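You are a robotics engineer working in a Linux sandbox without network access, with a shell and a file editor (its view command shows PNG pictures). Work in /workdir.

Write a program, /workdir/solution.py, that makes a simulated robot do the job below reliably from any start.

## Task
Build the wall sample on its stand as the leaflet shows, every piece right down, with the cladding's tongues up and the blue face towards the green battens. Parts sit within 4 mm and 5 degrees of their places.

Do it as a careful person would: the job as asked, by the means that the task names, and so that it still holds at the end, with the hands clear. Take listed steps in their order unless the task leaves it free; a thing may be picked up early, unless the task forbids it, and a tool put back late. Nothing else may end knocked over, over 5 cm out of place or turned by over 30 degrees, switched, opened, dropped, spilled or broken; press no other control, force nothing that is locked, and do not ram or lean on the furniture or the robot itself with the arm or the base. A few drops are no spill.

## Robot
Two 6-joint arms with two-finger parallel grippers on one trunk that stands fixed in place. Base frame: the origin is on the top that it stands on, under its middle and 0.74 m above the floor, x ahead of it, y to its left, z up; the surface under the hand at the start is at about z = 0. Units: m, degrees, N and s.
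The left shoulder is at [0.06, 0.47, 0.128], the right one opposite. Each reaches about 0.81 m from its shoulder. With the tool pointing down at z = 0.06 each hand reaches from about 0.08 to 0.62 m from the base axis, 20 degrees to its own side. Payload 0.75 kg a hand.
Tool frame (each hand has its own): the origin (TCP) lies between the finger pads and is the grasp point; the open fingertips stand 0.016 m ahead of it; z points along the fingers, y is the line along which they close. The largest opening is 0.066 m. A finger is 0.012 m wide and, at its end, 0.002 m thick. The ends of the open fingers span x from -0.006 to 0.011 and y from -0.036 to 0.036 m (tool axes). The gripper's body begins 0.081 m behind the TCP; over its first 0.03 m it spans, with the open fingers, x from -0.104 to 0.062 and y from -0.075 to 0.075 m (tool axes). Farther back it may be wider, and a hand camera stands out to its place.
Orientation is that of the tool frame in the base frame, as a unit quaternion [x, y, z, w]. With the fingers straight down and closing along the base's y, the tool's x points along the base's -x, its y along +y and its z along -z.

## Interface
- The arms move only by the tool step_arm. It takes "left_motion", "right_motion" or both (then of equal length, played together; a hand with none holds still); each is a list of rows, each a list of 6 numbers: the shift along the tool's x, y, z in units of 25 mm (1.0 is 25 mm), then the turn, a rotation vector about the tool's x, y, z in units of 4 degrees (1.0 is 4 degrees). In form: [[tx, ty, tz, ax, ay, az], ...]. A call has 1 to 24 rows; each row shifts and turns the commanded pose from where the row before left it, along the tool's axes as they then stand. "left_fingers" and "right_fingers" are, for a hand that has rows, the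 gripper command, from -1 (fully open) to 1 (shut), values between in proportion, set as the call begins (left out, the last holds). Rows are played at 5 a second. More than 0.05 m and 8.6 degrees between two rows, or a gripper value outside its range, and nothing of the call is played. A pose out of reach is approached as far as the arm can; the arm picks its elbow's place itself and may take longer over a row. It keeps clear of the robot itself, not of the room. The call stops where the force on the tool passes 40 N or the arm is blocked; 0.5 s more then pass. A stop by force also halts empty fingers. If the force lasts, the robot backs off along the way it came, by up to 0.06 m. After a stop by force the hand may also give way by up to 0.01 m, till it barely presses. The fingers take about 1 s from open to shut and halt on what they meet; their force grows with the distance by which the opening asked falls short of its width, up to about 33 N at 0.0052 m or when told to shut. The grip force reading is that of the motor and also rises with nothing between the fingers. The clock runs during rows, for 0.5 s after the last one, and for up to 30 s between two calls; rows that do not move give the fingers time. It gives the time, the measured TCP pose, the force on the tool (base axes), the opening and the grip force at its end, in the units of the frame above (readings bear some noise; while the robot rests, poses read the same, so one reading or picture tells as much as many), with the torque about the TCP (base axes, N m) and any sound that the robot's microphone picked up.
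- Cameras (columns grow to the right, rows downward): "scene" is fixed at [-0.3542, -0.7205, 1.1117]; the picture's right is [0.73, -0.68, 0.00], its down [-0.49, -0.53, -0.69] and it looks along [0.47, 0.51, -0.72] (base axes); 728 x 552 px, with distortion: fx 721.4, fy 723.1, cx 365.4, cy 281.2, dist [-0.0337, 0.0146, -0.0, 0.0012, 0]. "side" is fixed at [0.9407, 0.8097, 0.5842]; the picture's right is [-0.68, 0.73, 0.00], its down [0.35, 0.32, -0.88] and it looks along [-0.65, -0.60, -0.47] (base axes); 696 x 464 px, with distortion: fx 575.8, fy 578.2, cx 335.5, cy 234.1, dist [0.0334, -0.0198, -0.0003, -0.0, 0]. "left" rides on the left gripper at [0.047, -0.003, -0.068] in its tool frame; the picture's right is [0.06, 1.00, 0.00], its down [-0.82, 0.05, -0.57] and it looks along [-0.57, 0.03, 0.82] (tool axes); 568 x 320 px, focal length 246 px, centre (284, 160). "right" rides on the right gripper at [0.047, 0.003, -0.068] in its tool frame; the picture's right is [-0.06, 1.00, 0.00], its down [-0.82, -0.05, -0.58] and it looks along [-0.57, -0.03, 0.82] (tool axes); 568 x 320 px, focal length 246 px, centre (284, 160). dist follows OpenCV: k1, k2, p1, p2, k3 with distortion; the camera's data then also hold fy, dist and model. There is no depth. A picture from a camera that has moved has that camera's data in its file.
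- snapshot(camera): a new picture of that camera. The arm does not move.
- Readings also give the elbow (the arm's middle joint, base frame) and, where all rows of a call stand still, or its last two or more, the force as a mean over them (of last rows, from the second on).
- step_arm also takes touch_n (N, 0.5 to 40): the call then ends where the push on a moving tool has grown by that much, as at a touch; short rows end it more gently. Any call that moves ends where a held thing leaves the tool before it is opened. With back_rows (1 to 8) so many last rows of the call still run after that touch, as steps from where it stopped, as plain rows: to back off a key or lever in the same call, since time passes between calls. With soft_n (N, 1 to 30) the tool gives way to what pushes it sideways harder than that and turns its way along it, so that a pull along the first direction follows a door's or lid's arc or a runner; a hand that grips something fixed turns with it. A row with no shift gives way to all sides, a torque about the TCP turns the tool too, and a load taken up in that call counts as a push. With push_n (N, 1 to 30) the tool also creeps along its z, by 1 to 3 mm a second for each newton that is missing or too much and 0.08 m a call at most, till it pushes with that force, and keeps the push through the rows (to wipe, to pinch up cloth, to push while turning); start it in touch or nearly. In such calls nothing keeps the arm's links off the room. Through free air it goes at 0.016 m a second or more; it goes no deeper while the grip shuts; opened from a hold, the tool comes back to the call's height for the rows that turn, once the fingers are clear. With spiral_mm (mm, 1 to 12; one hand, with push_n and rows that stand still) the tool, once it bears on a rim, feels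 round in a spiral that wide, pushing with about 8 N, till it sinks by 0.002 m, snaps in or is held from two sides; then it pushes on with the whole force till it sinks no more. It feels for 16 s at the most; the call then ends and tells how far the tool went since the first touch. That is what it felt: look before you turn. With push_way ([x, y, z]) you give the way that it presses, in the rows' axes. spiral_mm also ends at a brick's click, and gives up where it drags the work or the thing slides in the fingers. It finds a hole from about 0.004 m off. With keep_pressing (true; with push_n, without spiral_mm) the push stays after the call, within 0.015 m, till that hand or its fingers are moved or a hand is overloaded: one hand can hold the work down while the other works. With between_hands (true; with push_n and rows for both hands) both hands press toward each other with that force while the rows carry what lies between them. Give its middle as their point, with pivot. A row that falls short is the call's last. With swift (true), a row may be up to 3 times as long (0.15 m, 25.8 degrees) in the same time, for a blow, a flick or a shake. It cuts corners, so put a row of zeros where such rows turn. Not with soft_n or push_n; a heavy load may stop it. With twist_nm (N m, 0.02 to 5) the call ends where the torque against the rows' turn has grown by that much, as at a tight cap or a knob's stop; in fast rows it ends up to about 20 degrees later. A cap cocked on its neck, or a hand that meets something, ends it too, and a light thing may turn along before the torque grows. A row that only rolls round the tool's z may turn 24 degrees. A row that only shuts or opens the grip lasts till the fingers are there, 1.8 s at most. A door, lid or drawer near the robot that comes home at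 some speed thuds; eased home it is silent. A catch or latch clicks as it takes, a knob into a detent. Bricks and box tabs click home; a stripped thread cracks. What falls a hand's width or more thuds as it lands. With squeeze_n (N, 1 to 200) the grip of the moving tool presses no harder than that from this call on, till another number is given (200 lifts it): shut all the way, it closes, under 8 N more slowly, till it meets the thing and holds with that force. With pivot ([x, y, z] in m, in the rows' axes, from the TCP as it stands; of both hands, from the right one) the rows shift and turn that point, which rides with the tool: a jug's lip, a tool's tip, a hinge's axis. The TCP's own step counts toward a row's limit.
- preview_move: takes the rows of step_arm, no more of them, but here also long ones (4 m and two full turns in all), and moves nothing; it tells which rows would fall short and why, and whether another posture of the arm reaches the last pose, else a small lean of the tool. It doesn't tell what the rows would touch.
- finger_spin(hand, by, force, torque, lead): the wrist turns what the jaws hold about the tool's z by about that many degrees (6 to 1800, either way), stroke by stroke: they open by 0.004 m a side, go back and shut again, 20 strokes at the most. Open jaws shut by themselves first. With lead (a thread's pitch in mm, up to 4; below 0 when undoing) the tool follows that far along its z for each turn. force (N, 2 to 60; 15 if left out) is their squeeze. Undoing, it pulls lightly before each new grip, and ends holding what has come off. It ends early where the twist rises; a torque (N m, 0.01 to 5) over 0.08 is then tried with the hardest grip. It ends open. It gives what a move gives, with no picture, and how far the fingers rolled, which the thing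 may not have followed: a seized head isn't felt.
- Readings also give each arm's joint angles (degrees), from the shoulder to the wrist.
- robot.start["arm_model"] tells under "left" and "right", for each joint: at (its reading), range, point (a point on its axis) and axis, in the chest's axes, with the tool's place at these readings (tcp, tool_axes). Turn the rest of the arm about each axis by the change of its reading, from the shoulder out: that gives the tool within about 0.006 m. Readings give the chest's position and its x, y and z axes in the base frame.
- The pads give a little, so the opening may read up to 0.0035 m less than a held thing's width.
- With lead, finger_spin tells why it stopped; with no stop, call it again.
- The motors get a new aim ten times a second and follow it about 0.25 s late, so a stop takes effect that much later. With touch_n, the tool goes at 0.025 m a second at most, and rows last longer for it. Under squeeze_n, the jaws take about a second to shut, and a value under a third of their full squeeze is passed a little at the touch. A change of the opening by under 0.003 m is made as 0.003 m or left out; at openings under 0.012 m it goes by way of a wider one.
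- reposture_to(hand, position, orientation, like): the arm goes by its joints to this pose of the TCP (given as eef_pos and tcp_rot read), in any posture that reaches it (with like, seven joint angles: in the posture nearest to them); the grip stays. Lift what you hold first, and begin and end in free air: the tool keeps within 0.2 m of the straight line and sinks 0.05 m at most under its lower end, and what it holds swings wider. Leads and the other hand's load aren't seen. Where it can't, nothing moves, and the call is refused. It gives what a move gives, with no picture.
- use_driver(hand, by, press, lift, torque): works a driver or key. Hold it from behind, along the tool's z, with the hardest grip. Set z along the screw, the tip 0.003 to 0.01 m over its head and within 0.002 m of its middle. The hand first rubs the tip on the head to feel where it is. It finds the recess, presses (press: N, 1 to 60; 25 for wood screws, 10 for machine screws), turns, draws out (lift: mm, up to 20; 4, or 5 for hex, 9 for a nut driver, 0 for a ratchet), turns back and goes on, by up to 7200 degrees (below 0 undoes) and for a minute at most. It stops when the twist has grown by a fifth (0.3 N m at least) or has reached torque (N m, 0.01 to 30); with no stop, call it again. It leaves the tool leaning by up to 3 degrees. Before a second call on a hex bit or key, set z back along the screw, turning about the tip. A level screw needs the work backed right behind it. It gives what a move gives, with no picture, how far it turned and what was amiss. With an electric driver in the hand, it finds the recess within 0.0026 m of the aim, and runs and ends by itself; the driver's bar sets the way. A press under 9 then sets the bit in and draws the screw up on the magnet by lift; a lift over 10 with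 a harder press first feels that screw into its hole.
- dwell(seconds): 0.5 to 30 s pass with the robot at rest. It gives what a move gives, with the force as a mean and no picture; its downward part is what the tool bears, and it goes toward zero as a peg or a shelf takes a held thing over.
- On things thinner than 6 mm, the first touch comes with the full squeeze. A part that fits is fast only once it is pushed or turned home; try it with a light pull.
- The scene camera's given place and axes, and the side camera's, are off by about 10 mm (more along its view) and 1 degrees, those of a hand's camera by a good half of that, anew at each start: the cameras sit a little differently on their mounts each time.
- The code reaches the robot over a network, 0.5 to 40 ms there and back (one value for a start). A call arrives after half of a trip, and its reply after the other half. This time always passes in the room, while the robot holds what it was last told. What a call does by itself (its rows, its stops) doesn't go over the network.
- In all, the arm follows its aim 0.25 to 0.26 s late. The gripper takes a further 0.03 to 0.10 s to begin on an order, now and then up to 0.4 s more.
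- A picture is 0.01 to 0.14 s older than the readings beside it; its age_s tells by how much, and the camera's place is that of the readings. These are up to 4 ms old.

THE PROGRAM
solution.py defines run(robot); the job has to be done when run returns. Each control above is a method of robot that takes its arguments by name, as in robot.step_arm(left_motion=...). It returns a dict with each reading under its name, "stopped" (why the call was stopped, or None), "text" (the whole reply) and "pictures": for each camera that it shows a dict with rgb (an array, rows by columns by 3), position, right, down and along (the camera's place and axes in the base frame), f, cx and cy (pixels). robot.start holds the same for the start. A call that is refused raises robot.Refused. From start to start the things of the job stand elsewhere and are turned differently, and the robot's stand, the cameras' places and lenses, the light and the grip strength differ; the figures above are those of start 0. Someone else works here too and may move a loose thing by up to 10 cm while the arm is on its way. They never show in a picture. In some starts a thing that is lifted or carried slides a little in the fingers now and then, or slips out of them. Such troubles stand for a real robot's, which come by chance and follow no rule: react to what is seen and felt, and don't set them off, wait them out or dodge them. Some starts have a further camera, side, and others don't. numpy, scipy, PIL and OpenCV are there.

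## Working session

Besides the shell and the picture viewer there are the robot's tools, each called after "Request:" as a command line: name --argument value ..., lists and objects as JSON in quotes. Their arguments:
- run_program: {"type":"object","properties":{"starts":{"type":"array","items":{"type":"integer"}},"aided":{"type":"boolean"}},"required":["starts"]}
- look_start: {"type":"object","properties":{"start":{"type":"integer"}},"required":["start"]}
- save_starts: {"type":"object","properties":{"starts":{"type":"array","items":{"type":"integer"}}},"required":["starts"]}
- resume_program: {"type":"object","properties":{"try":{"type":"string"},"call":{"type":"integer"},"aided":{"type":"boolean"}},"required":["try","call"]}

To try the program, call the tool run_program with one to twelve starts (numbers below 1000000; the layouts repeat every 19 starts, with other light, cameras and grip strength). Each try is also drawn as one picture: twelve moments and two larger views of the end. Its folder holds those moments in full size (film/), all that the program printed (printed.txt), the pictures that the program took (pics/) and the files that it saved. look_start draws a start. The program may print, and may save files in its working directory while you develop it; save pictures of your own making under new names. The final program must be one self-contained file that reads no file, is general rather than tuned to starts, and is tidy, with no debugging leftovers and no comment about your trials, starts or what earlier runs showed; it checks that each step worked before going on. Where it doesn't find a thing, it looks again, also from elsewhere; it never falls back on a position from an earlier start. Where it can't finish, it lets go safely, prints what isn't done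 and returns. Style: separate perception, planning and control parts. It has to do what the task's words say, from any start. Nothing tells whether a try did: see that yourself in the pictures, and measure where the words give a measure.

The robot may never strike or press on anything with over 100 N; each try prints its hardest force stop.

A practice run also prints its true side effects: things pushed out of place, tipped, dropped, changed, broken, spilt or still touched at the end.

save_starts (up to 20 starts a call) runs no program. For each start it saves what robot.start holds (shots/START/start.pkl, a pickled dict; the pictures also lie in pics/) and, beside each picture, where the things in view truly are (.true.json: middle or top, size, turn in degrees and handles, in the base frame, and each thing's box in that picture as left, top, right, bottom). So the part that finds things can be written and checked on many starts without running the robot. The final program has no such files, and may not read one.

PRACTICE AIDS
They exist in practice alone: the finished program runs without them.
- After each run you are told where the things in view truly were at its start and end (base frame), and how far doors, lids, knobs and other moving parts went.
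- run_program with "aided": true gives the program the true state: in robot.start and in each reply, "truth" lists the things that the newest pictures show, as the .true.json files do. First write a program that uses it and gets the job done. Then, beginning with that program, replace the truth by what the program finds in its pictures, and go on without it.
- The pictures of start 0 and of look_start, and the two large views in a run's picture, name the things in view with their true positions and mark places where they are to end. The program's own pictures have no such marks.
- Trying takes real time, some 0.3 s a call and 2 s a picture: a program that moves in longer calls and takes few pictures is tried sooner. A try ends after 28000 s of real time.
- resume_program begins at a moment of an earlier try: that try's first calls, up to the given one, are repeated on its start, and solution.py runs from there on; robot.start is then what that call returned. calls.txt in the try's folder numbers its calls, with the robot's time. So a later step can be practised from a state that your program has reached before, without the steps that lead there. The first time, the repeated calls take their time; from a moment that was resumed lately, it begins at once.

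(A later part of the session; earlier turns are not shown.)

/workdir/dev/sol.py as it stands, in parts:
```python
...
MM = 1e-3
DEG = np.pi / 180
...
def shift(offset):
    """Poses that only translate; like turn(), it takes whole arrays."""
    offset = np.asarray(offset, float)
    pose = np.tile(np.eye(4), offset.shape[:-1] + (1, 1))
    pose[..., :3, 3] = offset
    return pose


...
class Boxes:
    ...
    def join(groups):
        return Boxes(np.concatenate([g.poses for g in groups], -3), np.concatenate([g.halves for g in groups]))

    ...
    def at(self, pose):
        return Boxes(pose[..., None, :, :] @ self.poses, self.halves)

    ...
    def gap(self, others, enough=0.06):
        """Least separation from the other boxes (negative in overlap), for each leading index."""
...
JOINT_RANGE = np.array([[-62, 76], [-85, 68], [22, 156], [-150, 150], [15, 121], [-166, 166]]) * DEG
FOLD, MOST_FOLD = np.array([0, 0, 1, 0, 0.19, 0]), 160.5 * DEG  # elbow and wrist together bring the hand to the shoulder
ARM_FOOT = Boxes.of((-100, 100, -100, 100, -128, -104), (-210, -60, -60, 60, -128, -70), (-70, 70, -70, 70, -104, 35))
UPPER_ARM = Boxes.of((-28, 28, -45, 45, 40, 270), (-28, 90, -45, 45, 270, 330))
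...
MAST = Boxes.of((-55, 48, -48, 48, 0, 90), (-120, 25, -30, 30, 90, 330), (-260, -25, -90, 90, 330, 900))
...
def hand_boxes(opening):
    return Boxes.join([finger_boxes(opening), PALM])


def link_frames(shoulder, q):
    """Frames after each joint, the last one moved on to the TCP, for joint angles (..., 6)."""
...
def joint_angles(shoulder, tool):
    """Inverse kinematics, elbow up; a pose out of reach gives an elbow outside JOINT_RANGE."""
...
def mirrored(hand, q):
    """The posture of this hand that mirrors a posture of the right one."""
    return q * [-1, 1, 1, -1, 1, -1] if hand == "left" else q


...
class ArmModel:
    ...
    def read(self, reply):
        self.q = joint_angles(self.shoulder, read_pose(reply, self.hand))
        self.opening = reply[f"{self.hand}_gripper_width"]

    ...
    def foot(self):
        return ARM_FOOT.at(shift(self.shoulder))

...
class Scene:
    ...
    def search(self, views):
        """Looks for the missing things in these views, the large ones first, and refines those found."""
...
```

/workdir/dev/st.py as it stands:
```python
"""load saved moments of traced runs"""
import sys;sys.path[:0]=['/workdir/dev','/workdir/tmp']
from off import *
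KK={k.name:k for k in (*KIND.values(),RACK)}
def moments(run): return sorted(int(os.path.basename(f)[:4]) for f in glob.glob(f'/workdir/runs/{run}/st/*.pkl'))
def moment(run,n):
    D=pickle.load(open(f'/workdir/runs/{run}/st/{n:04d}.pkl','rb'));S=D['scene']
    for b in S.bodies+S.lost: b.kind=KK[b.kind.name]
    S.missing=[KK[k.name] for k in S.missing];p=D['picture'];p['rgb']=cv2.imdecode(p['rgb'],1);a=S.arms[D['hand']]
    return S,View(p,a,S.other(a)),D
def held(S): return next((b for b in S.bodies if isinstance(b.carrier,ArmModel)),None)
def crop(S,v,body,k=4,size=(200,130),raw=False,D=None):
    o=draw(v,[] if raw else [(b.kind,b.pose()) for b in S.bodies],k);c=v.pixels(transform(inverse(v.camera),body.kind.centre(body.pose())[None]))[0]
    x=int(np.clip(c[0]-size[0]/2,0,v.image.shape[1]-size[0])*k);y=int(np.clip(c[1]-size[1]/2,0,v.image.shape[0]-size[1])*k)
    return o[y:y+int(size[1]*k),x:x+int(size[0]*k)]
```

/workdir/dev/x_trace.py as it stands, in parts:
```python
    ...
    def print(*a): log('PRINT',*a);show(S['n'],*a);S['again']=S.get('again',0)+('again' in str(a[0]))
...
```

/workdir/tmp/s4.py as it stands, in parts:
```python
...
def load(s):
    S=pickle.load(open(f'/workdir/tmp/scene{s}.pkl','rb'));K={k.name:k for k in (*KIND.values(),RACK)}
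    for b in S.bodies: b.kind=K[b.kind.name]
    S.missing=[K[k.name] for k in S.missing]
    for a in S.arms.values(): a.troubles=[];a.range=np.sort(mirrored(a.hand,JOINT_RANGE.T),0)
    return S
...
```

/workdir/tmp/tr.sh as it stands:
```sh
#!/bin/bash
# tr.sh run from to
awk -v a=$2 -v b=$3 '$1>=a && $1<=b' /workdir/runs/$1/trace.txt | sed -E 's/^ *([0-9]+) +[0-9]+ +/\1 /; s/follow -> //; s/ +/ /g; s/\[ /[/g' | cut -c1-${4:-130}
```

```bash
cd /workdir && cat dev/x_probe.py; cat tmp/p5.py; cat > tmp/q1.py <<'E'
import sys;sys.path[:0]=['/workdir/dev']
from st import *
import pickle
np.set_printoptions(suppress=True,precision=1,linewidth=200)
for run,n in (('022_start65',970),('020_start46',None)):
    C=[];f=open(f'runs/{run}/ctl.pkl','rb')
    while 1:
        try: C.append(pickle.load(f))
        except EOFError: break
    n=n or 972
    S,v,D=moment(run,max(m for m in moments(run) if m<=n));a=S.arms['right']
    for c in C:
        if n-3<=c[0]<=n+4 and c[1]=='right':
            for nm,q in (('from',c[2]),('goal',c[3]),('got',c[4])):
                T=link_frames(a.shoulder,q)[-1];hb=hand_boxes(c[8]).at(T)
                g=np.array([[hb[[i]].gap(a.foot()[[j]],.2) for j in range(3)] for i in range(len(hb.halves))])
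                print(c[0],nm,q/DEG,T[:3,3]/MM,'gapfoot',g.min(0)/MM,g.argmin(0),'upper',hb.gap(UPPER_ARM.at(link_frames(a.shoulder,q)[1]),.2)/MM, 'fold',q@FOLD/DEG, 'mast',hb.gap(MAST,.2)/MM)
E
python3 tmp/q1.py
```

```text
# ---- development: maps the robot's own keep-out with preview_move ----
def run(robot):
    import pickle,re,time
    rng=np.random.default_rng(int(abs(robot.start['left_eef_pos'][0])*1e4))
    k=Skills(robot);out=[];t0=time.time()
    for arm in k.arms: k.drives[arm].follow([arm.q-[0,14*DEG,0,0,0,0]])
    for arm in k.arms: k.drives[arm].follow([mirrored(arm.hand,np.array([10,-20,100,0,100,0])*DEG)])
    U=Drive.ROW_UNITS
    for opening in (0.066,0.035,0.054,0.02):
        for arm in k.arms: k.drives[arm].fingers(opening)
        t1=time.time()
        while time.time()-t1<110:
            rows={};ways={}
            for arm in k.arms:
                while True:
                    az=rng.uniform(-55,74)*DEG*(1 if arm.hand=='right' else -1);r=rng.uniform(0.06,0.2);z=rng.choice([rng.uniform(0.01,0.05),rng.uniform(0.01,0.25)],p=[.6,.4])
                    lean=rng.choice([0,rng.uniform(-30,30),rng.uniform(-75,75)])*DEG
                    end=shift([*(arm.shoulder[:2]+r*np.array([np.cos(az),np.sin(az)])),z])@turn(Z,rng.uniform(0,2*np.pi))@turn(Y,lean)@UPSIDE_DOWN
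                    el=rng.choice([0,rng.uniform(0,75)])*DEG
                    d=np.array([np.cos(az)*np.cos(el),np.sin(az)*np.cos(el),np.sin(el)])
                    way=shift(np.linspace(0.12,0,21)[:,None]*d)@end
                    q=joint_angles(arm.shoulder,way)
                    if arm.slack(q[:12]).min()>0 and np.abs(np.diff(q[:12],axis=0)).max()<10*DEG and np.abs(q[0,5])<150*DEG and abs(q[0,3])<90*DEG: break
                q0=joint_angles(arm.shoulder,k.drives[arm].aim)
                lead=link_frames(arm.shoulder,np.linspace(q0,q[0],4))[-1]
                P=np.r_[lead,way[1:]]
                rows[arm.hand+'_motion']=[(vector_of(inverse(a)@b)/U).tolist() for a,b in zip(P,P[1:])];ways[arm.hand]=P[1:]
            try: rep=robot.preview_move(**rows)
            except robot.Refused as e: print('refused',e);continue
            for arm in k.arms: out.append(dict(hand=arm.hand,opening=arm.opening,way=ways[arm.hand],shoulder=arm.shoulder,text=rep.get(arm.hand+' hand would fall short')))
    pickle.dump(out,open('probe.pkl','wb'));print(len(out),time.time()-t0)
import sys;sys.path[:0]=['/workdir/dev']
from st import *
np.set_printoptions(suppress=True,precision=1,linewidth=200)
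run='018_start20';M=moments(run);n=max(m for m in M if m<612 and any(b.carrier is None for b in moment(run,m)[0].all_of(BATTEN))) if 0 else None
for m in M[::-1]:
    if m>610: continue
    S,v,D=moment(run,m)
    B=[b for b in S.all_of(BATTEN) if b.carrier is None]
    if B: break
print(m);b=B[0];print(b.pose()[:3,3]/MM,b.kind.centre(b.pose())/MM,b.pose()[:3,:3].round(2)*10)
for o in S.bodies: print(o.kind.name,o.kind.centre(o.pose())/MM,round(np.arctan2(o.pose()[1,0],o.pose()[0,0])/DEG))
P=Planner(S);g=grasps_of(BATTEN);arm=S.arms['left']
for skews,least in ((SQUARE,.001),(SQUARE,-.005),(SKEWS,.001)):
    pk=list(P.picks(arm,b,g,skews,least));print(len(pk),[(round(p.cost),p.grasp[:3,3]/MM,p.width,p.skew/DEG) for p,_ in sorted(pk,key=lambda p:p[0].cost)[:3]])
for tw in b.kind.twins:
    ways=backed_off(b.pose()@tw@g.tools,APPROACH);q=arm.solve(ways);sl=arm.slack(q).min(1)
    gap=clearance(arm,q.reshape(-1,6),hand_boxes(.054),S.things(b)).reshape(-1,4).min(1)
    i=np.argmax(np.minimum(sl/DEG,gap/MM));print(sl.max()/DEG,sl[i]/DEG,gap[i]/MM,q[i,0]/DEG,g.tools[i,:3,3]/MM)
pickle.dump(m,open('tmp/m.pkl','wb'))
967 from [ 39.9 -18.  104.7  31.2  97.7 -94.3] [ 183.5 -232.9  278.8] gapfoot [200.  200.  142.6] [ 0  0 11] upper 178.83564220163743 fold 123.22158928610651 mast 200.0
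967 goal [  22.   -13.9  134.2   39.2  107.4 -137.9] [ 124.8 -313.7  184.9] gapfoot [145.4 140.7  26.7] [15  1 11] upper 81.03696230150148 fold 154.62014803191406 mast 200.0
967 got [  22.1  -13.9  134.2   39.5  107.6 -138.1] [ 124.5 -313.1  185.9] gapfoot [145.6 140.6  27.7] [15  1 11] upper 81.45403382562066 fold 154.6058076777456 mast 200.0
969 from [  22.1  -13.9  134.2   39.5  107.6 -138.1] [ 124.5 -313.1  185.9] gapfoot [145.6 140.6  27.7] [15  1 11] upper 81.45403382562066 fold 154.6058076777456 mast 200.0
969 goal [  22.     7.9  143.5   38.    83.5 -158. ] [ 123.  -312.5   58.8] gapfoot [ 25.5 101.5  11.8] [ 5  5 14] upper 78.25900847044646 fold 159.38658163309736 mast 200.0
969 got [  22.     7.6  143.6   38.    83.7 -158.2] [ 122.7 -312.7   59.9] gapfoot [ 26.2 101.1  11.6] [ 5  3 14] upper 77.82346276950857 fold 159.47162927859443 mast 200.0
971 from [  22.     7.6  143.6   38.    83.7 -158.2] [ 122.7 -312.7   59.9] gapfoot [ 26.2 101.1  11.6] [ 5  3 14] upper 77.82346276950857 fold 159.47162927859443 mast 200.0
971 goal [  22.     9.5  143.8   38.2   82.  -159.5] [ 122.6 -312.5   51.2] gapfoot [ 17.8 101.2  11.4] [ 7  5 14] upper 83.063357923474 fold 159.3509704233986 mast 200.0
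971 got [  22.1    8.2  143.6   38.1   83.4 -158.5] [ 122.2 -312.6   58. ] gapfoot [ 24.6 101.   11.5] [ 7  5 14] upper 78.70708272844537 fold 159.45064347208293 mast 200.0
973 from [  22.     8.1  143.7   38.1   83.3 -158.5] [ 122.2 -312.6   58. ] gapfoot [ 24.5 100.8  11.1] [ 7  5 14] upper 78.63829451060123 fold 159.53335362376586 mast 200.0
973 goal [  22.     6.9  143.6   38.    84.2 -157.7] [ 122.2 -312.7   62.9] gapfoot [ 29.3 100.9  11.2] [ 5  5 14] upper 75.60514439068946 fold 159.59576690598658 mast 200.0
973 got [  22.1    7.4  143.7   38.2   83.9 -157.5] [ 122.  -312.3   61.3] gapfoot [ 28.2 100.5  10.7] [ 5  5 14] upper 76.07524052587797 fold 159.59957559305477 mast 200.0
969 from [  22.2   -0.3  141.7   37.7   91.  -151.5] [ 124.6 -311.6   97.9] gapfoot [ 60.2 106.4  13.1] [ 1  1 14] upper 68.19577102939596 fold 158.97060695617222 mast 200.0
969 goal [  22.1    1.8  142.5   37.6   88.8 -153.4] [ 123.6 -312.5   86.6] gapfoot [ 48.8 104.5  12.2] [ 1  3 14] upper 70.4092723765333 fold 159.352301690911 mast 200.0
969 got [  22.2    1.7  142.3   37.7   89.  -153.1] [ 124.2 -311.9   87.5] gapfoot [ 49.8 105.4  12.7] [ 1  3 14] upper 70.2351014246479 fold 159.1999420380986 mast 200.0
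970 from [  22.2    1.7  142.3   37.7   89.  -153.1] [ 124.2 -311.9   87.5] gapfoot [ 49.8 105.4  12.7] [ 1  3 14] upper 70.2351014246479 fold 159.1999420380986 mast 200.0
970 goal [  22.1    4.   142.9   37.7   86.8 -155.2] [ 123.4 -312.4   75.9] gapfoot [ 41.8 102.5  12. ] [ 3  3 14] upper 71.66949936178018 fold 159.4250334863914 mast 200.0
970 got [  22.2    4.3  142.6   37.8   86.8 -154.9] [ 124.5 -311.6   75.7] gapfoot [ 41.8 104.1  13.2] [ 3  3 14] upper 72.45682738808868 fold 159.13269484221775 mast 200.0
971 from [  22.2    4.3  142.6   37.8   86.8 -154.9] [ 124.5 -311.6   75.7] gapfoot [ 41.8 104.1  13.2] [ 3  3 14] upper 72.45682738808868 fold 159.13269484221775 mast 200.0
971 goal [  22.1    6.4  143.3   37.9   84.7 -156.9] [ 123.2 -312.3   65.2] gapfoot [ 32.1 101.7  11.9] [ 5  5 14] upper 74.50575567369141 fold 159.40222410096834 mast 200.0
971 got [  22.2    6.3  143.    38.2   84.9 -156.5] [ 124.7 -310.4   66.3] gapfoot [ 33.2 103.   13. ] [ 5  5 14] upper 75.86486190479192 fold 159.1040788253338 mast 200.0
972 from [  22.2    6.3  143.    38.2   84.9 -156.5] [ 124.7 -310.4   66.3] gapfoot [ 33.2 103.   13. ] [ 5  5 14] upper 75.86486190479192 fold 159.1040788253338 mast 200.0
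972 goal [  22.1    8.8  143.6   38.2   82.7 -158.7] [ 123.  -312.1   54.6] gapfoot [ 21.4 101.6  11.8] [ 7  5 14] upper 81.08367002827177 fold 159.28396891901656 mast 200.0
972 got [  22.3    8.6  143.4   38.3   82.9 -158.4] [ 123.4 -311.    55.9] gapfoot [ 22.8 101.9  12.2] [ 7  5 14] upper 80.75966737250923 fold 159.1570447716595 mast 200.0
973 from [  22.3    8.6  143.4   38.3   82.9 -158.4] [ 123.4 -311.    55.9] gapfoot [ 22.8 101.9  12.2] [ 7  5 14] upper 80.75966737250923 fold 159.1570447716595 mast 200.0
973 goal [  22.1   11.3  143.7   38.5   80.6 -160.4] [ 122.9 -312.    43.9] gapfoot [ 11.6 101.4  11.7] [ 7  5 14] upper 87.61586823245048 fold 159.07082295876387 mast 200.0
973 got [  22.3   10.9  143.5   38.6   80.9 -160.1] [ 124.  -310.6   45.7] gapfoot [ 13.7 102.5  12.6] [ 7  5 14] upper 87.53021802709806 fold 158.87999599407868 mast 200.0
975 from [  22.4   11.8  143.5   39.3   80.  -160.4] [ 124.4 -308.5   41.5] gapfoot [  9.9 103.5  12.1] [ 9  5 14] upper 90.28688138289155 fold 158.74037535161577 mast 200.0
975 goal [  22.4    9.1  143.4   39.    82.2 -158.5] [ 124.5 -308.8   53.2] gapfoot [ 20.1 103.5  12.2] [ 7  5 14] upper 83.18631131888415 fold 158.99365847978265 mast 200.0
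975 got [  22.6    9.8  143.4   38.7   82.1 -159.2] [ 123.2 -309.5   51.4] gapfoot [ 18.2 101.8  12.1] [ 7  5 14] upper 84.00155371146582 fold 158.97766487520465 mast 200.0
976 from [  22.6    9.8  143.4   38.7   82.1 -159.2] [ 123.2 -309.5   51.4] gapfoot [ 18.2 101.8  12.1] [ 7  5 14] upper 84.00155371146582 fold 158.97766487520465 mast 200.0
976 goal [  22.4  -13.6  134.2   39.7  106.5 -137.7] [ 126.2 -310.4  182.9] gapfoot [143.7 140.9  28.3] [15  1 11] upper 84.32314137890903 fold 154.40850591074482 mast 200.0
976 got [  22.3  -13.6  134.8   39.5  106.5 -138.5] [ 123.6 -312.1  181.1] gapfoot [140.8 137.6  25.7] [15  1 11] upper 81.40152539248537 fold 155.08268217660606 mast 200.0
```

```bash
cd /workdir && cat > tmp/q2.py <<'E'
import sys;sys.path[:0]=['/workdir/dev']
from st import *
import pickle,re,collections
np.set_printoptions(suppress=True,precision=1,linewidth=200)
P=[p for f in glob.glob('runs/017_*/probe.pkl') for p in pickle.load(open(f,'rb'))]
print(len(P));print(collections.Counter(re.sub(r'[\d.]+','#',str(p['text']))[:160] for p in P).most_common(12))
print([p['text'] for p in P if p['text']][:3])
E
python3 tmp/q2.py; ls tmp/k?.py; tail -30 tmp/k6.py
```

```text
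2112
[('None', 1004), ("row #, #, #, #, #, #, #, #, #, #, # (row #: the arm would meet the robot's body; short by # m and # degrees; no clear posture reaches the last pose from here)", 85), ("row #, #, #, #, #, #, #, #, #, #, #, # (row #: the arm would meet the robot's body; short by # m and # degrees; no clear posture reaches the last pose from here", 81), ("row #, #, #, #, #, #, #, #, #, # (row #: the arm would meet the robot's body; short by # m and # degrees; no clear posture reaches the last pose from here)", 76), ("row # (row #: the arm would meet the robot's body; short by # m and # degrees; no clear posture reaches the last pose from here; it does with the tool turned by", 70), ("row #, #, #, #, #, #, #, # (row #: the arm would meet the robot's body; short by # m and # degrees; no clear posture reaches the last pose from here)", 62), ("row #, #, #, #, #, #, # (row #: the arm would meet the robot's body; short by # m and # degrees; no clear posture reaches the last pose from here)", 60), ("row #, # (row #: the arm would meet the robot's body; short by # m and # degrees; no clear posture reaches the last pose from here; it does with the tool turned", 59), ("row #, #, #, #, # (row #: the arm would meet the robot's body; short by # m and # degrees; no clear posture reaches the last pose from here)", 58), ("row #, #, #, #, #, # (row #: the arm would meet the robot's body; short by # m and # degrees; no clear posture reaches the last pose from here)", 56), ("row #, #, #, #, #, #, #, #, #, #, #, #, # (row #: the arm would meet the robot's body; short by # m and # degrees; no clear posture reaches the last pose from h", 55), ("row #, #, # (row #: the arm would meet the robot's body; short by # m and # degrees; no clear posture reaches the last pose from here; it does with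 the tool tur", 54)]
["row 15, 16, 17, 18, 19, 20, 21, 22, 23 (row 15: the arm would meet the robot's body; short by 0.008 m and 0.0 degrees; no clear posture reaches the last pose from here)", "row 21, 22, 23 (row 21: the arm would meet the robot's body; short by 0.008 m and 0.0 degrees; no clear posture reaches the last pose from here; it does with the tool turned by [-26.0, 14.0, 4.0] degrees about the base axes)", "row 12, 13, 14, 15, 16, 17, 18, 19, 20, 21, 22, 23 (row 12: the arm would meet the robot's body; short by 0.008 m and 0.0 degrees; no clear posture reaches the last pose from here)"]
tmp/k1.py
tmp/k2.py
tmp/k3.py
tmp/k4.py
tmp/k5.py
tmp/k6.py
import sys,pickle;sys.path.insert(0,'dev')
from sol import *
from scipy.optimize import least_squares
np.set_printoptions(suppress=True,precision=1,linewidth=200)
Z_=np.load('tmp/k.npz');ok,bd=Z_['ok'],Z_['bd']
B=bd[(bd[:,2]<147*DEG)&(np.abs(bd[:,5])<45*DEG)&(np.abs(bd[:,0])<70*DEG)&(bd[:,1]>-50*DEG)];T=link_frames(np.zeros(3),B)[-1]
def f(x,T):
    p=transform(T,np.array([[x[0],0,x[1]]]))[:,0];return np.hypot(norm(p[:,:2]),p[:,2]-np.clip(p[:,2],x[2],x[3]))-x[4]
r=least_squares(f,[.05,-.07,-.1,0,.12],args=(T,),loss='soft_l1',f_scale=.003);print(len(B),r.x/MM,np.percentile(f(r.x,T),[0,5,25,50,75,95,100])/MM)
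A=bd[(bd[:,2]<147*DEG)];T=link_frames(np.zeros(3),A)[-1];H=hand_boxes(.04).at(T)
m=(f(r.x,T)>.012)&(H.gap(ARM_FOOT)>0)&(H.bottom()>-.128)
for q,g,e in zip(A[m],H.gap(ARM_FOOT)[m],f(r.x,T)[m]): print((q/DEG).round().astype(int),round(g/MM),round(e/MM))
```

```bash
cd /workdir && cat > tmp/q2.py <<'E'
import sys;sys.path[:0]=['/workdir/dev']
from st import *
import pickle,re,collections
np.set_printoptions(suppress=True,precision=1,linewidth=200)
P=[p for f in glob.glob('runs/017_*/probe.pkl') for p in pickle.load(open(f,'rb'))]
R=[]
for p in P:
    t=p['text'];n=len(p['way'])
    if t:
        if "robot's body" not in t: continue
        k=int(re.search(r'\(row (\d+)',t).group(1))-1
        if k<5: continue
    else: k=n
    for i,ok in ((k-1,1),(k,0)):
        if i>=n: continue
        T=shift(-p['shoulder'])@p['way'][i];q=joint_angles(np.zeros(3),T);hb=hand_boxes(p['opening']).at(T)
        if not ok and (q@FOLD>MOST_FOLD or q[2]>150*DEG or abs(q[0])>74*DEG): continue
        if not ok and (np.minimum(q-np.sort(mirrored(p['hand'],JOINT_RANGE.T),0)[0],np.sort(mirrored(p['hand'],JOINT_RANGE.T),0)[1]-q).min()<0): continue
        g=[hb.gap(ARM_FOOT[[j]],.2)/MM for j in range(3)]
        R.append((ok,*g,p['opening']/MM,np.arccos(-T[2,2])/DEG,*(T[:3,3]/MM),hb[[i for i in range(14)]].gap(ARM_FOOT[[0]],.2)/MM))
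R=np.array(R);print(len(R),R[:,0].sum())
m=R[:,3]>14
for lo,hi in zip([-20,-5,0,3,6,9,12,15,20,30],[-5,0,3,6,9,12,15,20,30,200]):
    s=m&(R[:,1]>=lo)&(R[:,1]<hi);print(lo,hi,'ok',int(R[s,0].sum()),'fail',int((1-R[s,0]).sum()))
F=R[m&(R[:,0]==0)&(R[:,1]>3)];print(F[np.argsort(F[:,1])])
print()
for lo,hi in zip([-20,-5,0,3,6,9,12,15,20,30],[-5,0,3,6,9,12,15,20,30,200]):
    s=(R[:,1]>10)&(R[:,3]>=lo)&(R[:,3]<hi);print(lo,hi,'ok',int(R[s,0].sum()),'fail',int((1-R[s,0]).sum()))
E
python3 tmp/q2.py
```

```text
2180 2103.0
-20 -5 ok 7 fail 5
-5 0 ok 17 fail 5
0 3 ok 16 fail 3
3 6 ok 13 fail 2
6 9 ok 23 fail 5
9 12 ok 29 fail 3
12 15 ok 43 fail 4
15 20 ok 64 fail 2
20 30 ok 139 fail 1
30 200 ok 494 fail 8
[[   0.     4.2  142.3   15.8   20.    70.5  104.6  -74.9  -87.8    4.2]
 [   0.     5.3  154.8   24.8   66.    44.6  118.9  -86.   -86.9    5.3]
 [   0.     6.1  143.8   14.5   54.    30.    99.7   97.8  -80.5    6.1]
 [   0.     7.7  156.2   26.2   66.    33.2  121.   -82.7  -84.3    7.7]
 [   0.     8.2  148.1   32.2   20.    74.7  123.4  -45.5  -83.7    8.2]
 [   0.     8.5  157.4   27.1   35.    33.1  114.8  -67.1  -82.9    8.5]
 [   0.     8.7  128.8   20.9   35.    67.    96.5   89.2  -82.6    8.7]
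 [   0.     9.4  156.2   27.5   53.9   28.7  133.5  -15.7  -83.9    9.4]
 [   0.    10.8  157.    27.    20.    52.1  120.2    9.3  -79.    10.8]
 [   0.    11.9  154.8   24.8   35.    27.4  120.3  -48.3  -80.    11.9]
 [   0.    13.2  145.4   18.6   20.    30.   122.6  -14.   -79.    13.2]
 [   0.    13.3  161.1   31.1   66.    47.8  131.8  -23.8  -81.4   13.3]
 [   0.    14.   159.7   25.9   66.    70.7  145.7   48.   -76.2   14. ]
 [   0.    14.3  150.9   20.9   53.9   28.3  114.6   82.1  -74.1   14.3]
 [   0.    15.5  155.4   25.4   53.9   26.2  122.6   44.9  -75.7   15.5]
 [   0.    16.2  128.4   14.1   53.9   65.3  146.9   37.3  -75.6   16.2]
 [   0.    27.7  149.7   14.7   66.    22.2  140.9    3.4  -61.2   27.7]
 [   0.    36.1  156.2   28.4   53.9   45.8  114.    75.3  -51.7   36.1]
 [   0.    39.8  147.4   15.7   66.    73.9  109.8   37.1  -48.9   39.8]
 [   0.    40.6   92.8   20.7   20.    63.1   38.5 -112.6  -50.    40.6]
 [   0.    44.7  160.5   26.4   20.    28.   121.2  -27.4  -43.2   44.7]
 [   0.    48.1  109.7   24.4   66.    69.    83.8   92.9  -42.7   48.1]
 [   0.    49.3  157.7   14.2   20.    20.   116.8   55.6  -39.9   49.3]
 [   0.    51.2  151.8   21.8   66.    63.9  124.4   54.6  -39.5   51.2]
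 [   0.    51.8  161.6   28.    66.    67.3  139.6  -21.2  -39.4   51.8]]

-20 -5 ok 272 fail 2
-5 0 ok 136 fail 2
0 3 ok 77 fail 1
3 6 ok 99 fail 4
6 9 ok 67 fail 6
9 12 ok 92 fail 1
12 15 ok 68 fail 6
15 20 ok 124 fail 2
20 30 ok 226 fail 11
30 200 ok 430 fail 1
```

```bash
cd /workdir && tmp/tr.sh 022_start71 112 156 150 | grep -v "see . stand"; cat tmp/ent.py
```

```text
112 r n1 e[-2.4 -1.8 -10.1] dq[4 4 8 -10 0 8] F[-5 -8 -4] q[60 4 94 23 56 -147]
114 see l plaste n22 q 0.75/0.78 d [-0. 0.3 -0.1 -0.1 -0. 0.1] err[-0.3 -0.6 0.3] yaw-0.3 tilt 0.5/0
114 see r plaste n59 q 0.79/0.79 d [-0.7 0.8 0.2 0. 0.2 -0.3] err[-0.8 0.2 0.4] yaw-0.6 tilt 0.4/0
115 l n1 e[0.1 -0.6 0.8] dq[-1 0 -2 5 -1 -6] F[1 0 -6]
116 l n2 e[0.2 -0.4 1.3] dq[1 0 -4 11 5 -13] F[-1 -2 3]
118 see l plaste n21 q 0.65/0.73 d [0.1 -0. 0. 0. 0. -0.1] err[-1.7 0.5 -0.6] yaw-0.0 tilt 4.8/5
118 see r plaste n61 q 0.78/0.80 d [0.2 -0.7 0.2 -0.1 -0.1 -0.1] err[-1.6 -0.1 -0.4] yaw-0.1 tilt 4.9/5
118 advance plaste [-82.4 -3.2 44.6]->[-82.4 4.4 26. ] roll-5
119 lT n1 e[0.2 -0.5 1.4] dq[0 -1 0 -9 -2 9] F[1 1 3]
120 lT n1 e[-1.3 -1. 1.8] dq[-3 -2 2 -23 -5 22] F[1 1 3]
121 see r plaste n55 q 0.77/0.77 d [0.1 0.2 -0. 0.2 -0. 0. ] err[-1.3 0.2 0.4] yaw-0.1 tilt 5.6/6
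122 lT n1 e[-0.8 -0.6 -0.8] dq[-1 1 4 -34 -4 31] F[0 -9 -1]
123 lT n1 e[-1.3 -1.6 1.1] dq[-2 1 1 -28 -3 27] F[0 -11 -3]
124 see r plaste n55 q 0.78/0.78 d [0.1 -1.2 0.3 -0.5 0. -0. ] err[-0.9 0.7 0. ] yaw-0.1 tilt 6.1/6
125 lT n1 e[-1.1 -1.5 2.8] dq[-3 -2 -1 -9 -3 6] F[0 5 -3]
126 lT n1 e[-1.2 -1.1 2.6] dq[-2 -3 1 -15 -4 14] F[-1 6 -3]
127 see r plaste n45 q 0.77/0.78 d [0.1 0.1 0.2 -0.2 -0. -0.1] err[-1. -0.4 0.3] yaw-0.1 tilt 1.3/2
127 advance -> JAM at [-83.2 0.5 29.3 -1.3 -0.1 -0.1] err[-1. -0.4 0.3] yaw-0.1 tilt 1.3/2
129 see l plaste n23 q 0.77/0.78 d [0.2 0. -0.1 0. 0. -0.2] err[-0.8 -0.3 0.4] yaw-0.3 tilt 1.3/2
129 see r plaste n45 q 0.78/0.78 d [-0. 0.1 0.1 -0. 0. -0. ] err[-0.8 -0.2 0.5] yaw-0.3 tilt 1.4/2
129 back_off 
130 lT n1 e[-1. 0.4 -0.2] dq[-1 -1 2 -5 -2 4] F[0 -2 -8]
131 l n4 e[0.8 0.7 -2. ] dq[-2 -1 4 9 -6 -9] F[-1 -2 -8]
131 insert 
132 r n1 e[1.7 -0.2 -0.3] dq[-3 3 -3 2 4 -7] F[6 9 2] q[53 0 95 21 62 -134]
134 r n1 e[-2.3 -3.8 -7.9] dq[-33 -1 17 17 -1 -22] F[-2 -2 -6] q[-23 -35 97 2 115 -2]
135 l n1 e[-0.7 0.7 2. ] dq[1 -3 -1 -6 4 10] F[0 8 -5] q[-76 -18 124 -33 31 39]
136 l n1 e[-0.9 -0.6 -0.7] dq[0 2 0 -7 -1 5] F[1 -8 0] q[-76 -18 132 -32 25 41]
136 post_observer 
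137 fingers -> 66.0 reads 66.0 force 0.1
140 r n1 e[1.2 -0.6 -7.9] dq[4 8 -2 -21 4 6] F[0 0 4] q[61 1 98 20 53 -139]
142 see l plaste n21 q 0.66/0.72 d [-0.2 -0.2 -0.1 -0.1 -0. 0.1] err[-0.7 -0.3 0.3] yaw-0.0 tilt 0.3/0
142 see r plaste n60 q 0.80/0.80 d [-0.2 0.4 0.1 0. 0.1 -0. ] err[-0.8 0.1 0.3] yaw-0.0 tilt 0.4/0
143 l n1 e[1.9 0.5 -0.1] dq[1 0 -1 12 0 -17] F[1 -2 -6]
144 l n2 e[-0.4 -1.1 1.4] dq[0 0 -1 -10 0 9] F[0 -3 3]
145 l n1 e[0.2 0.6 -0.7] dq[1 0 2 -10 0 11] F[0 -1 -1]
147 see l plaste n23 q 0.68/0.72 d [0.1 0.1 -0.2 0.1 0. -0.1] err[-0.6 0.4 0.4] yaw-0.1 tilt 5.0/5
147 see r plaste n58 q 0.75/0.76 d [0.1 -0.2 0. -0. -0.1 0. ] err[-0.6 0.2 0.4] yaw-0.0 tilt 5.0/5
147 advance plaste [-82.4 -3.2 44.6]->[-82.4 4.4 26. ] roll-5
148 lT n1 e[-0.1 -0. 2.2] dq[-2 -3 -1 8 -2 -8] F[1 0 3]
149 lT n1 e[-1. -0.3 1.7] dq[-1 -2 1 -9 -1 9] F[0 -1 3]
150 see r plaste n52 q 0.74/0.74 d [0.2 0. 0. 0.1 -0.1 0. ] err[-1. -0. 0.3] yaw-0.1 tilt 5.4/6
151 lT n1 e[-0.6 -0.3 -0.6] dq[-1 1 1 -8 -1 4] F[1 -9 -3]
152 lT n1 e[-1.3 -1.3 1.4] dq[-3 0 0 -9 -3 8] F[1 -12 -5]
153 see r plaste n52 q 0.76/0.77 d [0.1 -1.8 0.7 -1. -0. 0. ] err[-0.8 0.1 0.7] yaw-0.1 tilt 6.4/7
154 lT n1 e[-1.7 -0.2 2.5] dq[-1 -4 1 -12 0 13] F[0 7 -4]
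154 advance -> JAM at [-83.9 1.3 32.7 -4.1 -0.2 -0.4] err[-1.3 -1.7 -1.4] yaw-0.3 tilt 4.1/7
156 see l plaste n24 q 0.76/0.75 d [0.2 -0.1 0.4 -0. 0. -0.1] err[-0.3 0.2 1.1] yaw-0.4 tilt 4.1/5
156 see r plaste n52 q 0.76/0.75 d [0. -0.5 0. -0.2 -0. 0. ] err[-0.3 -0. 1.1] yaw-0.4 tilt 4.3/5
156 back_off 
import sys;sys.path[:0]=['/workdir/dev']
from st import *
np.set_printoptions(suppress=True,precision=1,linewidth=200)
run=sys.argv[1];M=moments(run);C=[];f=open(f'runs/{run}/ctl.pkl','rb')
while True:
    try: C.append(pickle.load(f))
    except EOFError: break
for a in map(int,sys.argv[2:]):
    print('--',a)
    for c in C:
        if a<c[0]<=a+8:
            m=min(x for x in M if x>=c[0]);S=pickle.load(open(f'/workdir/runs/{run}/st/{m:04d}.pkl','rb'))['scene'];b=held(S)
            if b is None: continue
            arm=b.carrier;st=[x for x in S.bodies if x.kind.name=='stand'][0].pose();h=b.on_carrier()
            print(c[0],'goal',vector_of(inverse(st)@arm.pose(c[3])@h)/spread(1,1),'got',vector_of(inverse(st)@arm.pose(c[4])@h)/spread(1,1),'dq',(c[3]-c[2])/DEG,'F',(np.array(c[9])@st[:3,:3]).round(),'' if c[0]>a+1 else (c[4]/DEG).round())
```

```bash
cd /workdir && python3 tmp/ent.py 022_start71 118 147 176 204 | cut -c1-200; python3 tmp/ent.py 022_start75 122 158 259| cut -c1-200
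```

```text
-- 118
119 goal [-82.4  -3.2  38.6  -5.   -0.    0. ] got [-81.9  -4.4  40.2  -5.4  -0.1   0.1] dq [-0.2  0.7  1.1 -4.5 -1.4  4.7] F [1. 1. 3.] [-74. -18. 140. -61.  16.  72.]
120 goal [-82.4  -3.2  32.6  -5.   -0.    0. ] got [-83.4  -5.6  34.7  -5.7  -0.2  -0.1] dq [-0.   0.9  0.6 -3.3 -0.6  3.5] F [1. 1. 3.] 
122 goal [-82.4   0.9  32.6  -4.8  -0.    0. ] got [-83.3  -0.7  32.   -5.4   0.1   0.1] dq [ 0.6 -0.6  0.5  2.3  0.7 -2. ] F [ 0. -9. -1.] 
123 goal [-82.4   4.9  32.6  -4.8  -0.    0. ] got [-83.6   2.   34.   -5.5  -0.   -0.1] dq [ 0.5 -0.9  0.3  3.4  0.8 -3. ] F [  0. -11.  -3.] 
125 goal [-82.3   3.4  29.6  -2.9  -0.    0. ] got [-83.1   0.7  32.6  -3.5  -0.1  -0. ] dq [ -0.7   1.4  -2.3  13.7   1.1 -13.8] F [ 0.  5. -3.] 
126 goal [-82.3   3.2  26.2  -0.4  -0.    0. ] got [-83.3   0.5  29.1  -1.2  -0.1  -0.1] dq [ -0.6   1.8  -2.2  10.2   1.7 -10.3] F [-1.  6. -3.] 
-- 147
148 goal [-82.4  -3.2  38.6  -5.   -0.   -0. ] got [-82.   -3.7  41.   -5.2  -0.3   0. ] dq [-0.2  0.7  0.5 -2.8 -0.9  2.9] F [1. 0. 3.] [-74. -18. 140. -57.  17.  67.]
149 goal [-82.4  -3.2  32.6  -5.   -0.   -0. ] got [-83.3  -4.4  34.6  -5.4  -0.   -0.1] dq [ 0.1  1.1  0.7 -4.8 -0.7  5. ] F [ 0. -1.  3.] 
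151 goal [-82.3   0.7  32.6  -4.9  -0.1   0. ] got [-83.2   0.2  32.1  -5.    0.2   0.2] dq [ 0.5 -0.5  0.6  0.9  0.4 -0.6] F [ 1. -9. -3.] 
152 goal [-82.3   4.7  32.6  -4.9  -0.1   0. ] got [-83.5   2.6  34.2  -5.4  -0.1  -0.1] dq [ 0.4 -0.9  0.6  0.7  0.4 -0.2] F [  1. -12.  -5.] 
154 goal [-82.2   2.6  30.   -3.5  -0.1   0. ] got [-83.9   1.3  32.7  -4.1  -0.2  -0.4] dq [ -0.6   1.5  -2.2  11.5   1.2 -11.6] F [-1.  7. -4.] 
-- 176
177 goal [-80.9  -3.2  38.6  -5.   -0.   -0. ] got [-82.7  -2.5  39.5  -5.    0.2  -0.1] dq [ 0.   0.7  0.6 -2.7 -0.9  2.9] F [0. 1. 0.] [-74. -18. 139. -52.  18.  62.]
178 goal [-80.9  -3.2  32.6  -5.    0.   -0. ] got [-82.5  -2.8  34.4  -5.1  -0.   -0.1] dq [ 0.1  1.   0.7 -4.1 -1.2  4.5] F [0. 1. 1.] 
180 goal [-81.    0.7  32.5  -5.    0.1   0.1] got [-83.1   0.3  32.4  -5.    0.2  -0.1] dq [ 0.6 -0.3  0.6 -1.   0.2  1.3] F [  1. -11.  -0.] 
181 goal [-81.    4.7  32.5  -5.    0.1   0.1] got [-82.7   2.7  34.6  -5.3   0.1   0.1] dq [ 0.7 -0.8  0.6 -0.1  0.3  0.4] F [ -0. -11.  -1.] 
183 goal [-81.2   2.6  29.7  -3.5   0.2   0.2] got [-82.7   1.9  32.7  -3.8   0.2  -0.1] dq [-0.5  1.6 -2.   9.5  1.4 -9.4] F [-3.  6. -3.] 
-- 204
205 goal [-83.9  -3.2  38.6  -5.    0.   -0. ] got [-84.2  -4.2  40.8  -5.4  -0.   -0. ] dq [ 0.   0.9  0.6 -2.  -0.8  2.1] F [-1.  0.  3.] [-75. -18. 137. -42.  19.  52.]
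206 goal [-83.9  -3.2  32.6  -5.   -0.   -0. ] got [-83.9  -4.8  35.1  -5.4  -0.   -0.1] dq [ 0.   1.   0.7 -2.1 -1.   2.3] F [-1. -0.  2.] 
208 goal [-83.9   0.8  32.8  -5.1  -0.    0. ] got [-84.3  -1.1  33.2  -5.3   0.1  -0.2] dq [ 0.3 -0.6  0.8  0.1  0.2  0.1] F [ 2. -9. -1.] 
209 goal [-83.9   4.7  32.8  -5.1  -0.    0. ] got [-84.3   1.5  34.9  -5.6  -0.1  -0.1] dq [ 0.2 -1.   0.8  1.   0.2 -1. ] F [  2. -12.  -3.] 
211 goal [-83.5   3.6  29.9  -3.1  -0.1   0.1] got [-84.    0.6  33.2  -3.5  -0.2  -0.1] dq [-0.7  1.5 -2.1  8.9  2.  -9.1] F [-1.  4. -3.] 
-- 122
123 goal [-82.4  -3.2  38.6  -5.    0.    0. ] got [-83.4  -3.7  41.   -5.3  -0.1  -0.1] dq [ 0.1  0.8  0.2 -1.4  0.7  1.7] F [ 1. -2.  4.] [ -73.    8.  123. -125.   25.  134.]
124 goal [-82.4  -3.2  32.6  -5.   -0.    0. ] got [-83.1  -3.5  33.8  -5.2   0.   -0.1] dq [ 0.1  1.1  0.2 -1.7  0.6  1.9] F [-1. -1.  3.] 
126 goal [-82.5   0.4  32.8  -5.1   0.   -0.1] got [-83.    0.   31.4  -5.1  -0.1  -0.2] dq [ 0.3 -0.4  0.7  0.2  0.1  0.1] F [  4. -11.  -6.] 
127 goal [-82.5   4.3  32.8  -5.1   0.   -0.1] got [-83.4   2.6  33.4  -5.1  -0.   -0.1] dq [ 0.4 -0.7  0.7  0.7  0.2 -0.7] F [  4. -11.  -6.] 
129 goal [-82.3   2.1  30.2  -3.8   0.1  -0. ] got [-83.3   0.7  32.9  -4.2  -0.2  -0.3] dq [-0.3  0.3 -1.7  6.2 -2.7 -6.3] F [-3.  7. -1.] 
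-- 158
160 goal [-82.4  -3.2  38.6  -5.   -0.   -0. ] got [-81.   -4.4  41.2  -5.5  -0.1   0. ] dq [ 0.1  0.8  0.4 -2.1  0.7  2.1] F [ 0. -1.  3.] 
161 goal [-82.4  -3.2  32.6  -5.    0.   -0. ] got [-82.6  -3.8  35.5  -5.4  -0.1  -0.2] dq [-0.2  0.9  0.4 -1.9  0.2  2.1] F [ 1. -0.  4.] 
163 goal [-82.5   1.2  32.6  -4.7   0.1   0. ] got [-82.7   0.   33.7  -4.7  -0.   -0.3] dq [ 0.2 -0.3  0.8 -0.3  0.   0.4] F [  3. -10.  -6.] 
164 goal [-82.5   5.2  32.6  -4.7   0.1   0. ] got [-82.6   3.1  36.1  -5.2   0.1   0.1] dq [ 0.3 -0.6  1.2 -1.   0.3  1. ] F [  4. -10.  -4.] 
-- 259
260 goal [-64.5  -3.2  38.6  -5.   -0.    0. ] got [-63.7  -3.8  40.5  -5.1  -0.1   0.2] dq [ 0.1  0.4  0.7 -1.4 -0.9  1.5] F [-2.  1.  2.] [-73.   6. 103. -38.  29.  47.]
261 goal [-64.5  -3.2  32.6  -5.    0.    0. ] got [-64.8  -4.7  35.9  -5.2   0.1   0.2] dq [ 0.1  0.5  0.9 -1.8 -0.8  2.1] F [-1. -1.  3.] 
263 goal [-64.7   1.2  32.6  -4.9   0.    0. ] got [-65.1   0.7  33.6  -5.2   0.2   0.2] dq [ 0.3 -0.6  1.3 -0.8 -0.2  1.4] F [  3. -12.  -3.] 
264 goal [-64.7   5.5  32.6  -4.9   0.    0. ] got [-65.8   2.4  34.2  -5.6   0.1   0.2] dq [ 0.2 -0.5  0.8 -0.2  0.1  0.6] F [  3. -11.  -2.] 
266 goal [-64.5   3.5  29.5  -3.2   0.   -0.1] got [-65.1   2.   31.4  -3.3  -0.1   0.1] dq [-0.6  1.9 -3.3  6.9  3.  -6.6] F [-3. 10. -4.] 
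267 goal [-64.5   3.3  26.1  -0.7   0.   -0.1] got [-65.3   1.3  29.8  -1.2   0.2   0.2] dq [-0.4  2.  -3.   4.3  2.7 -4.2] F [-4. 12. -3.] 
```

```bash
cd /workdir && cat > tmp/bj.py <<'E'
import sys,re,glob
for f in sorted(glob.glob(f'runs/{sys.argv[1]}*/trace.txt')):
    L=open(f).read().split('\n')
    for i,l in enumerate(L):
        m=re.search(r'advance batten \[\s*(\S+)\s+(\S+)\s+39\.',l)
        if m:
            pre=[x for x in L[i-3:i] if 'batten' in x]
            j=next(k for k in range(i+1,len(L)) if 'advance ->' in L[k] or 'advance raised' in L[k])
            fl=[re.search(r'e\[.*?\]',x).group(0) for x in L[i+1:j] if 'follow' in x and 'e[' in x]
            last=[x for x in L[max(i-12,0):i] if 'follow' in x][-1]
            s=f.split('/')[1][-2:]+' '+l.split()[0]+' '+m.group(1)+' '+m.group(2)+' | '+' '.join(re.sub(r'.*see (.) batten (n\d+) q (\S+).*',r'\1\2 \3',x) for x in pre)+' '+re.sub(r'.*err','err',pre[-1] if pre else '')+' | '+re.search(r'e\[.*?\]',last).group(0)+' '.join(fl[:2])+' | '+re.sub(r'.*-> (\S+) at (\[.*?\]).*',r'\1 \2',L[j])
            print(re.sub(r' +',' ',s).replace('[ ','['))
E
python3 tmp/bj.py 022
```

```text
57 449 47.5 -44.7 | ln54 0.60/0.62 rn38 0.63/0.62 err[0.6 0.9 0.8] yaw-0.0 tilt 0.1/0 | e[0.1 -0.5 0.2]e[-0.3 0.3 -0.1] e[-0.3 -0.2 0.4] | ok [48. -44.1 26.4 0.2 -0.1 -0.1]
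57 528 47.5 44.7 | ln55 0.52/0.53 rn37 0.63/0.63 err[0.4 0. 0.2] yaw-2.0 tilt 0.2/1 | e[0.4 0.4 -0.7]e[0.6 -0.2 -0.4] e[1.3 0.5 5.2] | JAM [46.6 46.2 30.8 0.7 -0.2 -0.4]
57 557 47.5 44.7 | ln55 0.49/0.51 rn37 0.64/0.65 err[1. -0.4 -0.3] yaw-1.8 tilt 0.0/0 | e[-0.1 0.2 -0.4]e[0.6 -0.1 -0.9] e[0.3 0.2 5.3] | ok [47.1 44.9 21.5 0. 0.2 -0.1]
58 545 47.5 -44.7 | ln48 0.59/0.61 rn38 0.72/0.71 err[-0.8 -1. 0.6] yaw-0.2 tilt 0.3/1 | e[0.3 -0.1 0.8]e[1.8 0.4 0.4] e[0.5 0.3 -0.9] | ok [47.4 -45.4 25.1 -0.1 0.1 0. ]
58 630 47.5 44.7 | rn47 0.66/0.66 ln15 0.75/0.76 err[-0.9 -0.8 -0.1] yaw0.2 tilt 0.3/0 | e[-0.3 -0.4 -0.9]e[1.2 -0.3 0.7] e[1.5 1.5 6.8] | ok [50.3 44.7 25.4 -0. -0.6 0. ]
60 408 47.5 -44.7 | ln51 0.61/0.66 err[-5.2 -2.3 2.8] yaw0.1 tilt 0.3/0 | e[0. 0.4 -0.2]e[0.6 -0.2 4.1] e[0.6 -0.2 10.6] | JAM [51. -43.1 36.5 0.3 -1.5 0.2]
60 440 47.5 -44.7 | ln49 0.74/0.75 rn32 0.68/0.68 err[-0.1 -0.5 0.8] yaw0.3 tilt 0.3/0 | e[0.4 0.4 0.7]e[-0.1 -0.5 1. ] e[-0.3 -2.6 6.6] | JAM [55.3 -44. 32.6 0.3 -1.5 -0.1]
60 464 46. -44.7 | ln46 0.49/0.70 rn37 0.72/0.71 err[-0.2 -0.4 0.5] yaw0.1 tilt 0.3/1 | e[-0.3 -0.2 0.7]e[-0.7 -0.3 0.6] e[-0.3 -0.6 0.9] | ok [46.8 -44.7 27.2 0.1 -0.2 -0.3]
60 585 47.5 44.7 | ln50 0.70/0.71 rn24 0.77/0.77 err[-0.9 0.2 0.3] yaw-0.1 tilt 0.3/179 | e[-0.2 -0.1 0. ]e[-0. 0.6 -0.4] e[0.6 0.6 0.6] | ok [46.7 45.9 26.7 0.2 0.1 -0.2]
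61 428 47.5 -44.7 | ln50 0.71/0.77 rn33 0.75/0.76 err[-0.5 0.6 0.6] yaw-0.1 tilt 0.2/0 | e[-1.1 -0. 1.3]e[0.1 -1.1 1.1] e[0. -2.9 6.8] | JAM [48. -42.7 32.6 0.5 1.5 0.4]
61 451 47.5 -44.7 | ln48 0.69/0.74 rn35 0.65/0.67 err[-1.1 0.4 1.2] yaw-0.2 tilt 0.3/1 | e[1. 0.1 -1.3]e[0.5 -0.3 2.5] e[0.3 -1.7 7.3] | JAM [47.5 -42.8 33.1 0.6 1.8 -0.5]
61 486 46. -44.7 | ln48 0.72/0.73 rn35 0.71/0.71 err[-0.5 0.6 1.1] yaw-0.9 tilt 0.2/0 | e[-0.4 0. 1. ]e[-0.6 0.1 0.6] e[-0.1 -0.4 2. ] | ok [47.3 -44.1 28. 0.3 -0.2 -0.2]
61 539 47.5 44.7 | ln46 0.70/0.72 rn32 0.76/0.80 err[-1.5 1.1 0.7] yaw-0.2 tilt 0.1/0 | e[0.4 0.9 0.2]e[0.6 -0.6 2.2] e[0.5 -0.7 6.9] | ok [48.5 45.6 22.5 0. 0.3 0.1]
65 550 47.5 -44.7 | ln44 0.58/0.58 rn35 0.72/0.73 err[0.2 -0.2 1.3] yaw-0.4 tilt 0.4/0 | e[-0.1 -0.2 -1.1]e[1.1 -0.1 0.5] e[-0. -0.3 6.7] | ok [47.1 -45.2 25. -0.2 -0. 0.4]
65 630 47.5 44.7 | ln50 0.70/0.72 rn40 0.63/0.66 err[-0.3 -0.3 1. ] yaw-0.9 tilt 0.2/180 | e[-0. 0.3 -0. ]e[-0.8 -0.1 -1.1] e[-0.6 -0. 0.1] | ok [47.7 44.9 25.9 -0.2 -0. -0.3]
66 419 47.5 -44.7 | ln51 0.68/0.68 rn17 0.62/0.70 err[-0.4 -0.4 -0.2] yaw-0.3 tilt 0.3/0 | e[0.2 -0.3 -1.4]e[-0.7 -1. 2. ] e[-0.1 -1.7 5. ] | ok [50.3 -43.8 26.4 0.3 -0.1 0.3]
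66 481 47.5 44.7 | ln49 0.69/0.71 rn29 0.64/0.64 err[-0.6 -0.3 -0.1] yaw0.0 tilt 0.1/0 | e[0.2 0.3 -0.1]e[0.7 -0.3 0.7] e[-0.2 0.6 6.3] | ok [47.5 45.1 23.7 -0. 0.1 -0.1]
68 454 47.5 -44.7 | rn35 0.73/0.77 ln42 0.59/0.59 err[-0.1 0.3 0.5] yaw-0.2 tilt 0.2/0 | e[-0.2 -0.2 0.5]e[-0.4 0.7 0.2] e[-0.1 0.3 6.2] | ok [46.6 -44.9 22.6 -0. 0. -0.1]
68 515 47.5 44.7 | ln53 0.47/0.57 rn26 0.66/0.78 err[0. 5.9 14.8] yaw-0.3 tilt 2.2/2 | e[-0.4 -0.1 2.2]e[3.7 2.2 14.8] e[3.8 -1.3 18. ] | JAM [50. 50.6 47.1 0.9 -1.2 0.5]
68 554 47.5 44.7 | ln71 0.49/0.53 rn27 0.50/0.73 err[0. 6.2 1.6] yaw2.5 tilt 4.0/6 | e[4.2 1.1 -2.7]e[0.8 0.4 2.7] e[0.5 -2.4 8.2] | JAM [35. 47.4 36.7 0.4 6.6 -0.8]
68 608 47.5 44.7 | ln44 0.66/0.67 rn34 0.78/0.78 err[0.4 -0.1 1.2] yaw-0.2 tilt 0.2/0 | e[-1.1 -0.5 -1.5]e[-0.1 0.1 0.1] e[0.2 1.2 6.3] | ok [46.5 45.6 22.6 -0. 0.2 0.2]
70 426 47.5 -44.7 | ln48 0.39/0.70 rn21 0.68/0.66 err[-0.3 -0.7 1. ] yaw-0.6 tilt 0.5/1 | e[0.5 -0. -0.7]e[0.8 -0.2 0.8] e[0.3 -0. 7.1] | JAM [52.2 -44.3 32.8 0.1 -0.8 0.2]
70 448 47.5 -44.7 | ln49 0.65/0.69 rn31 0.77/0.78 err[-0.3 -0.4 1.3] yaw-0.5 tilt 0.3/0 | e[0.3 -0.2 0.8]e[-0.1 -0.3 -1.4] e[0.3 -0.6 -1.3] | ok [47.6 -45.5 24.6 -0.3 0.1 -0.2]
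70 521 47.5 44.7 | rn58 0.27/0.70 ln43 0.87/0.87 err[-0.8 0. 1.3] yaw-0.1 tilt 0.3/0 | e[1. -0.9 -1.1]e[1.4 -1. 1.5] e[-0. 0.2 2. ] | ok [46.9 45. 27.9 0.1 0.1 -0.1]
73 569 47.5 -44.7 | rn49 0.63/0.67 ln32 0.81/0.81 err[-0.3 -0.1 0.6] yaw0.2 tilt 0.1/0 | e[-0.4 0.2 -0.1]e[-0.1 -0.1 2.3] e[-0.3 2.7 6.2] | JAM [46.5 -43.3 30.7 0.4 -1.5 -0.2]
73 601 47.5 -44.7 | rn49 0.59/0.69 ln35 0.83/0.84 err[-0.1 -0.4 0.3] yaw0.1 tilt 0.1/1 | e[-0.5 -0.2 0.1]e[0.4 0.3 0.2] e[-0.4 -0.1 1.9] | ok [47.6 -44.6 27.9 0.2 0. 0.3]
73 654 47.5 44.7 | ln50 0.68/0.69 rn23 0.56/0.57 err[-0.4 -0.8 -0.1] yaw-0.1 tilt 0.1/0 | e[0.2 -0.4 0.9]e[0.6 -0.9 1.9] e[0.3 -0.7 5.8] | ok [47.9 45.5 22.1 0.1 0.5 -0.1]
74 492 47.5 -44.7 | ln63 0.76/0.76 rn32 0.75/0.79 err[-0.9 -0. 1. ] yaw0.2 tilt 0.1/0 | e[0.1 -0.4 -0.1]e[-0.1 -0.3 0.6] e[0.3 -0.2 0.5] | ok [47. -44.4 26.5 0.1 0.1 -0.2]
74 548 47.5 44.7 | ln59 0.57/0.57 rn38 0.67/0.68 err[-0.9 0.5 1.1] yaw-0.9 tilt 0.4/0 | e[-0.3 -0.2 0.1]e[1.1 0.3 1.2] e[1.3 -0.4 1. ] | ok [46.8 45.9 27.1 0.1 -0.1 0.2]
75 593 47.5 -44.7 | rn43 0.63/0.64 ln33 0.53/0.55 err[-1. -0.8 0.7] yaw-1.0 tilt 0.1/0 | e[0.1 0.6 -0.1]e[0.3 -0.5 -2.1] e[0.2 -0.4 -0.3] | ok [47.5 -44.8 25.7 0.1 0.2 -0. ]
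75 646 47.5 44.7 | ln60 0.65/0.68 rn36 0.64/0.65 err[0.4 -0.6 -0.7] yaw-0.1 tilt 0.1/0 | e[-0.6 -0.1 1.9]e[-0.7 0.6 1.4] e[-0.3 0.8 0.9] | ok [47. 45.2 26.9 -0.1 0. 0.3]
```

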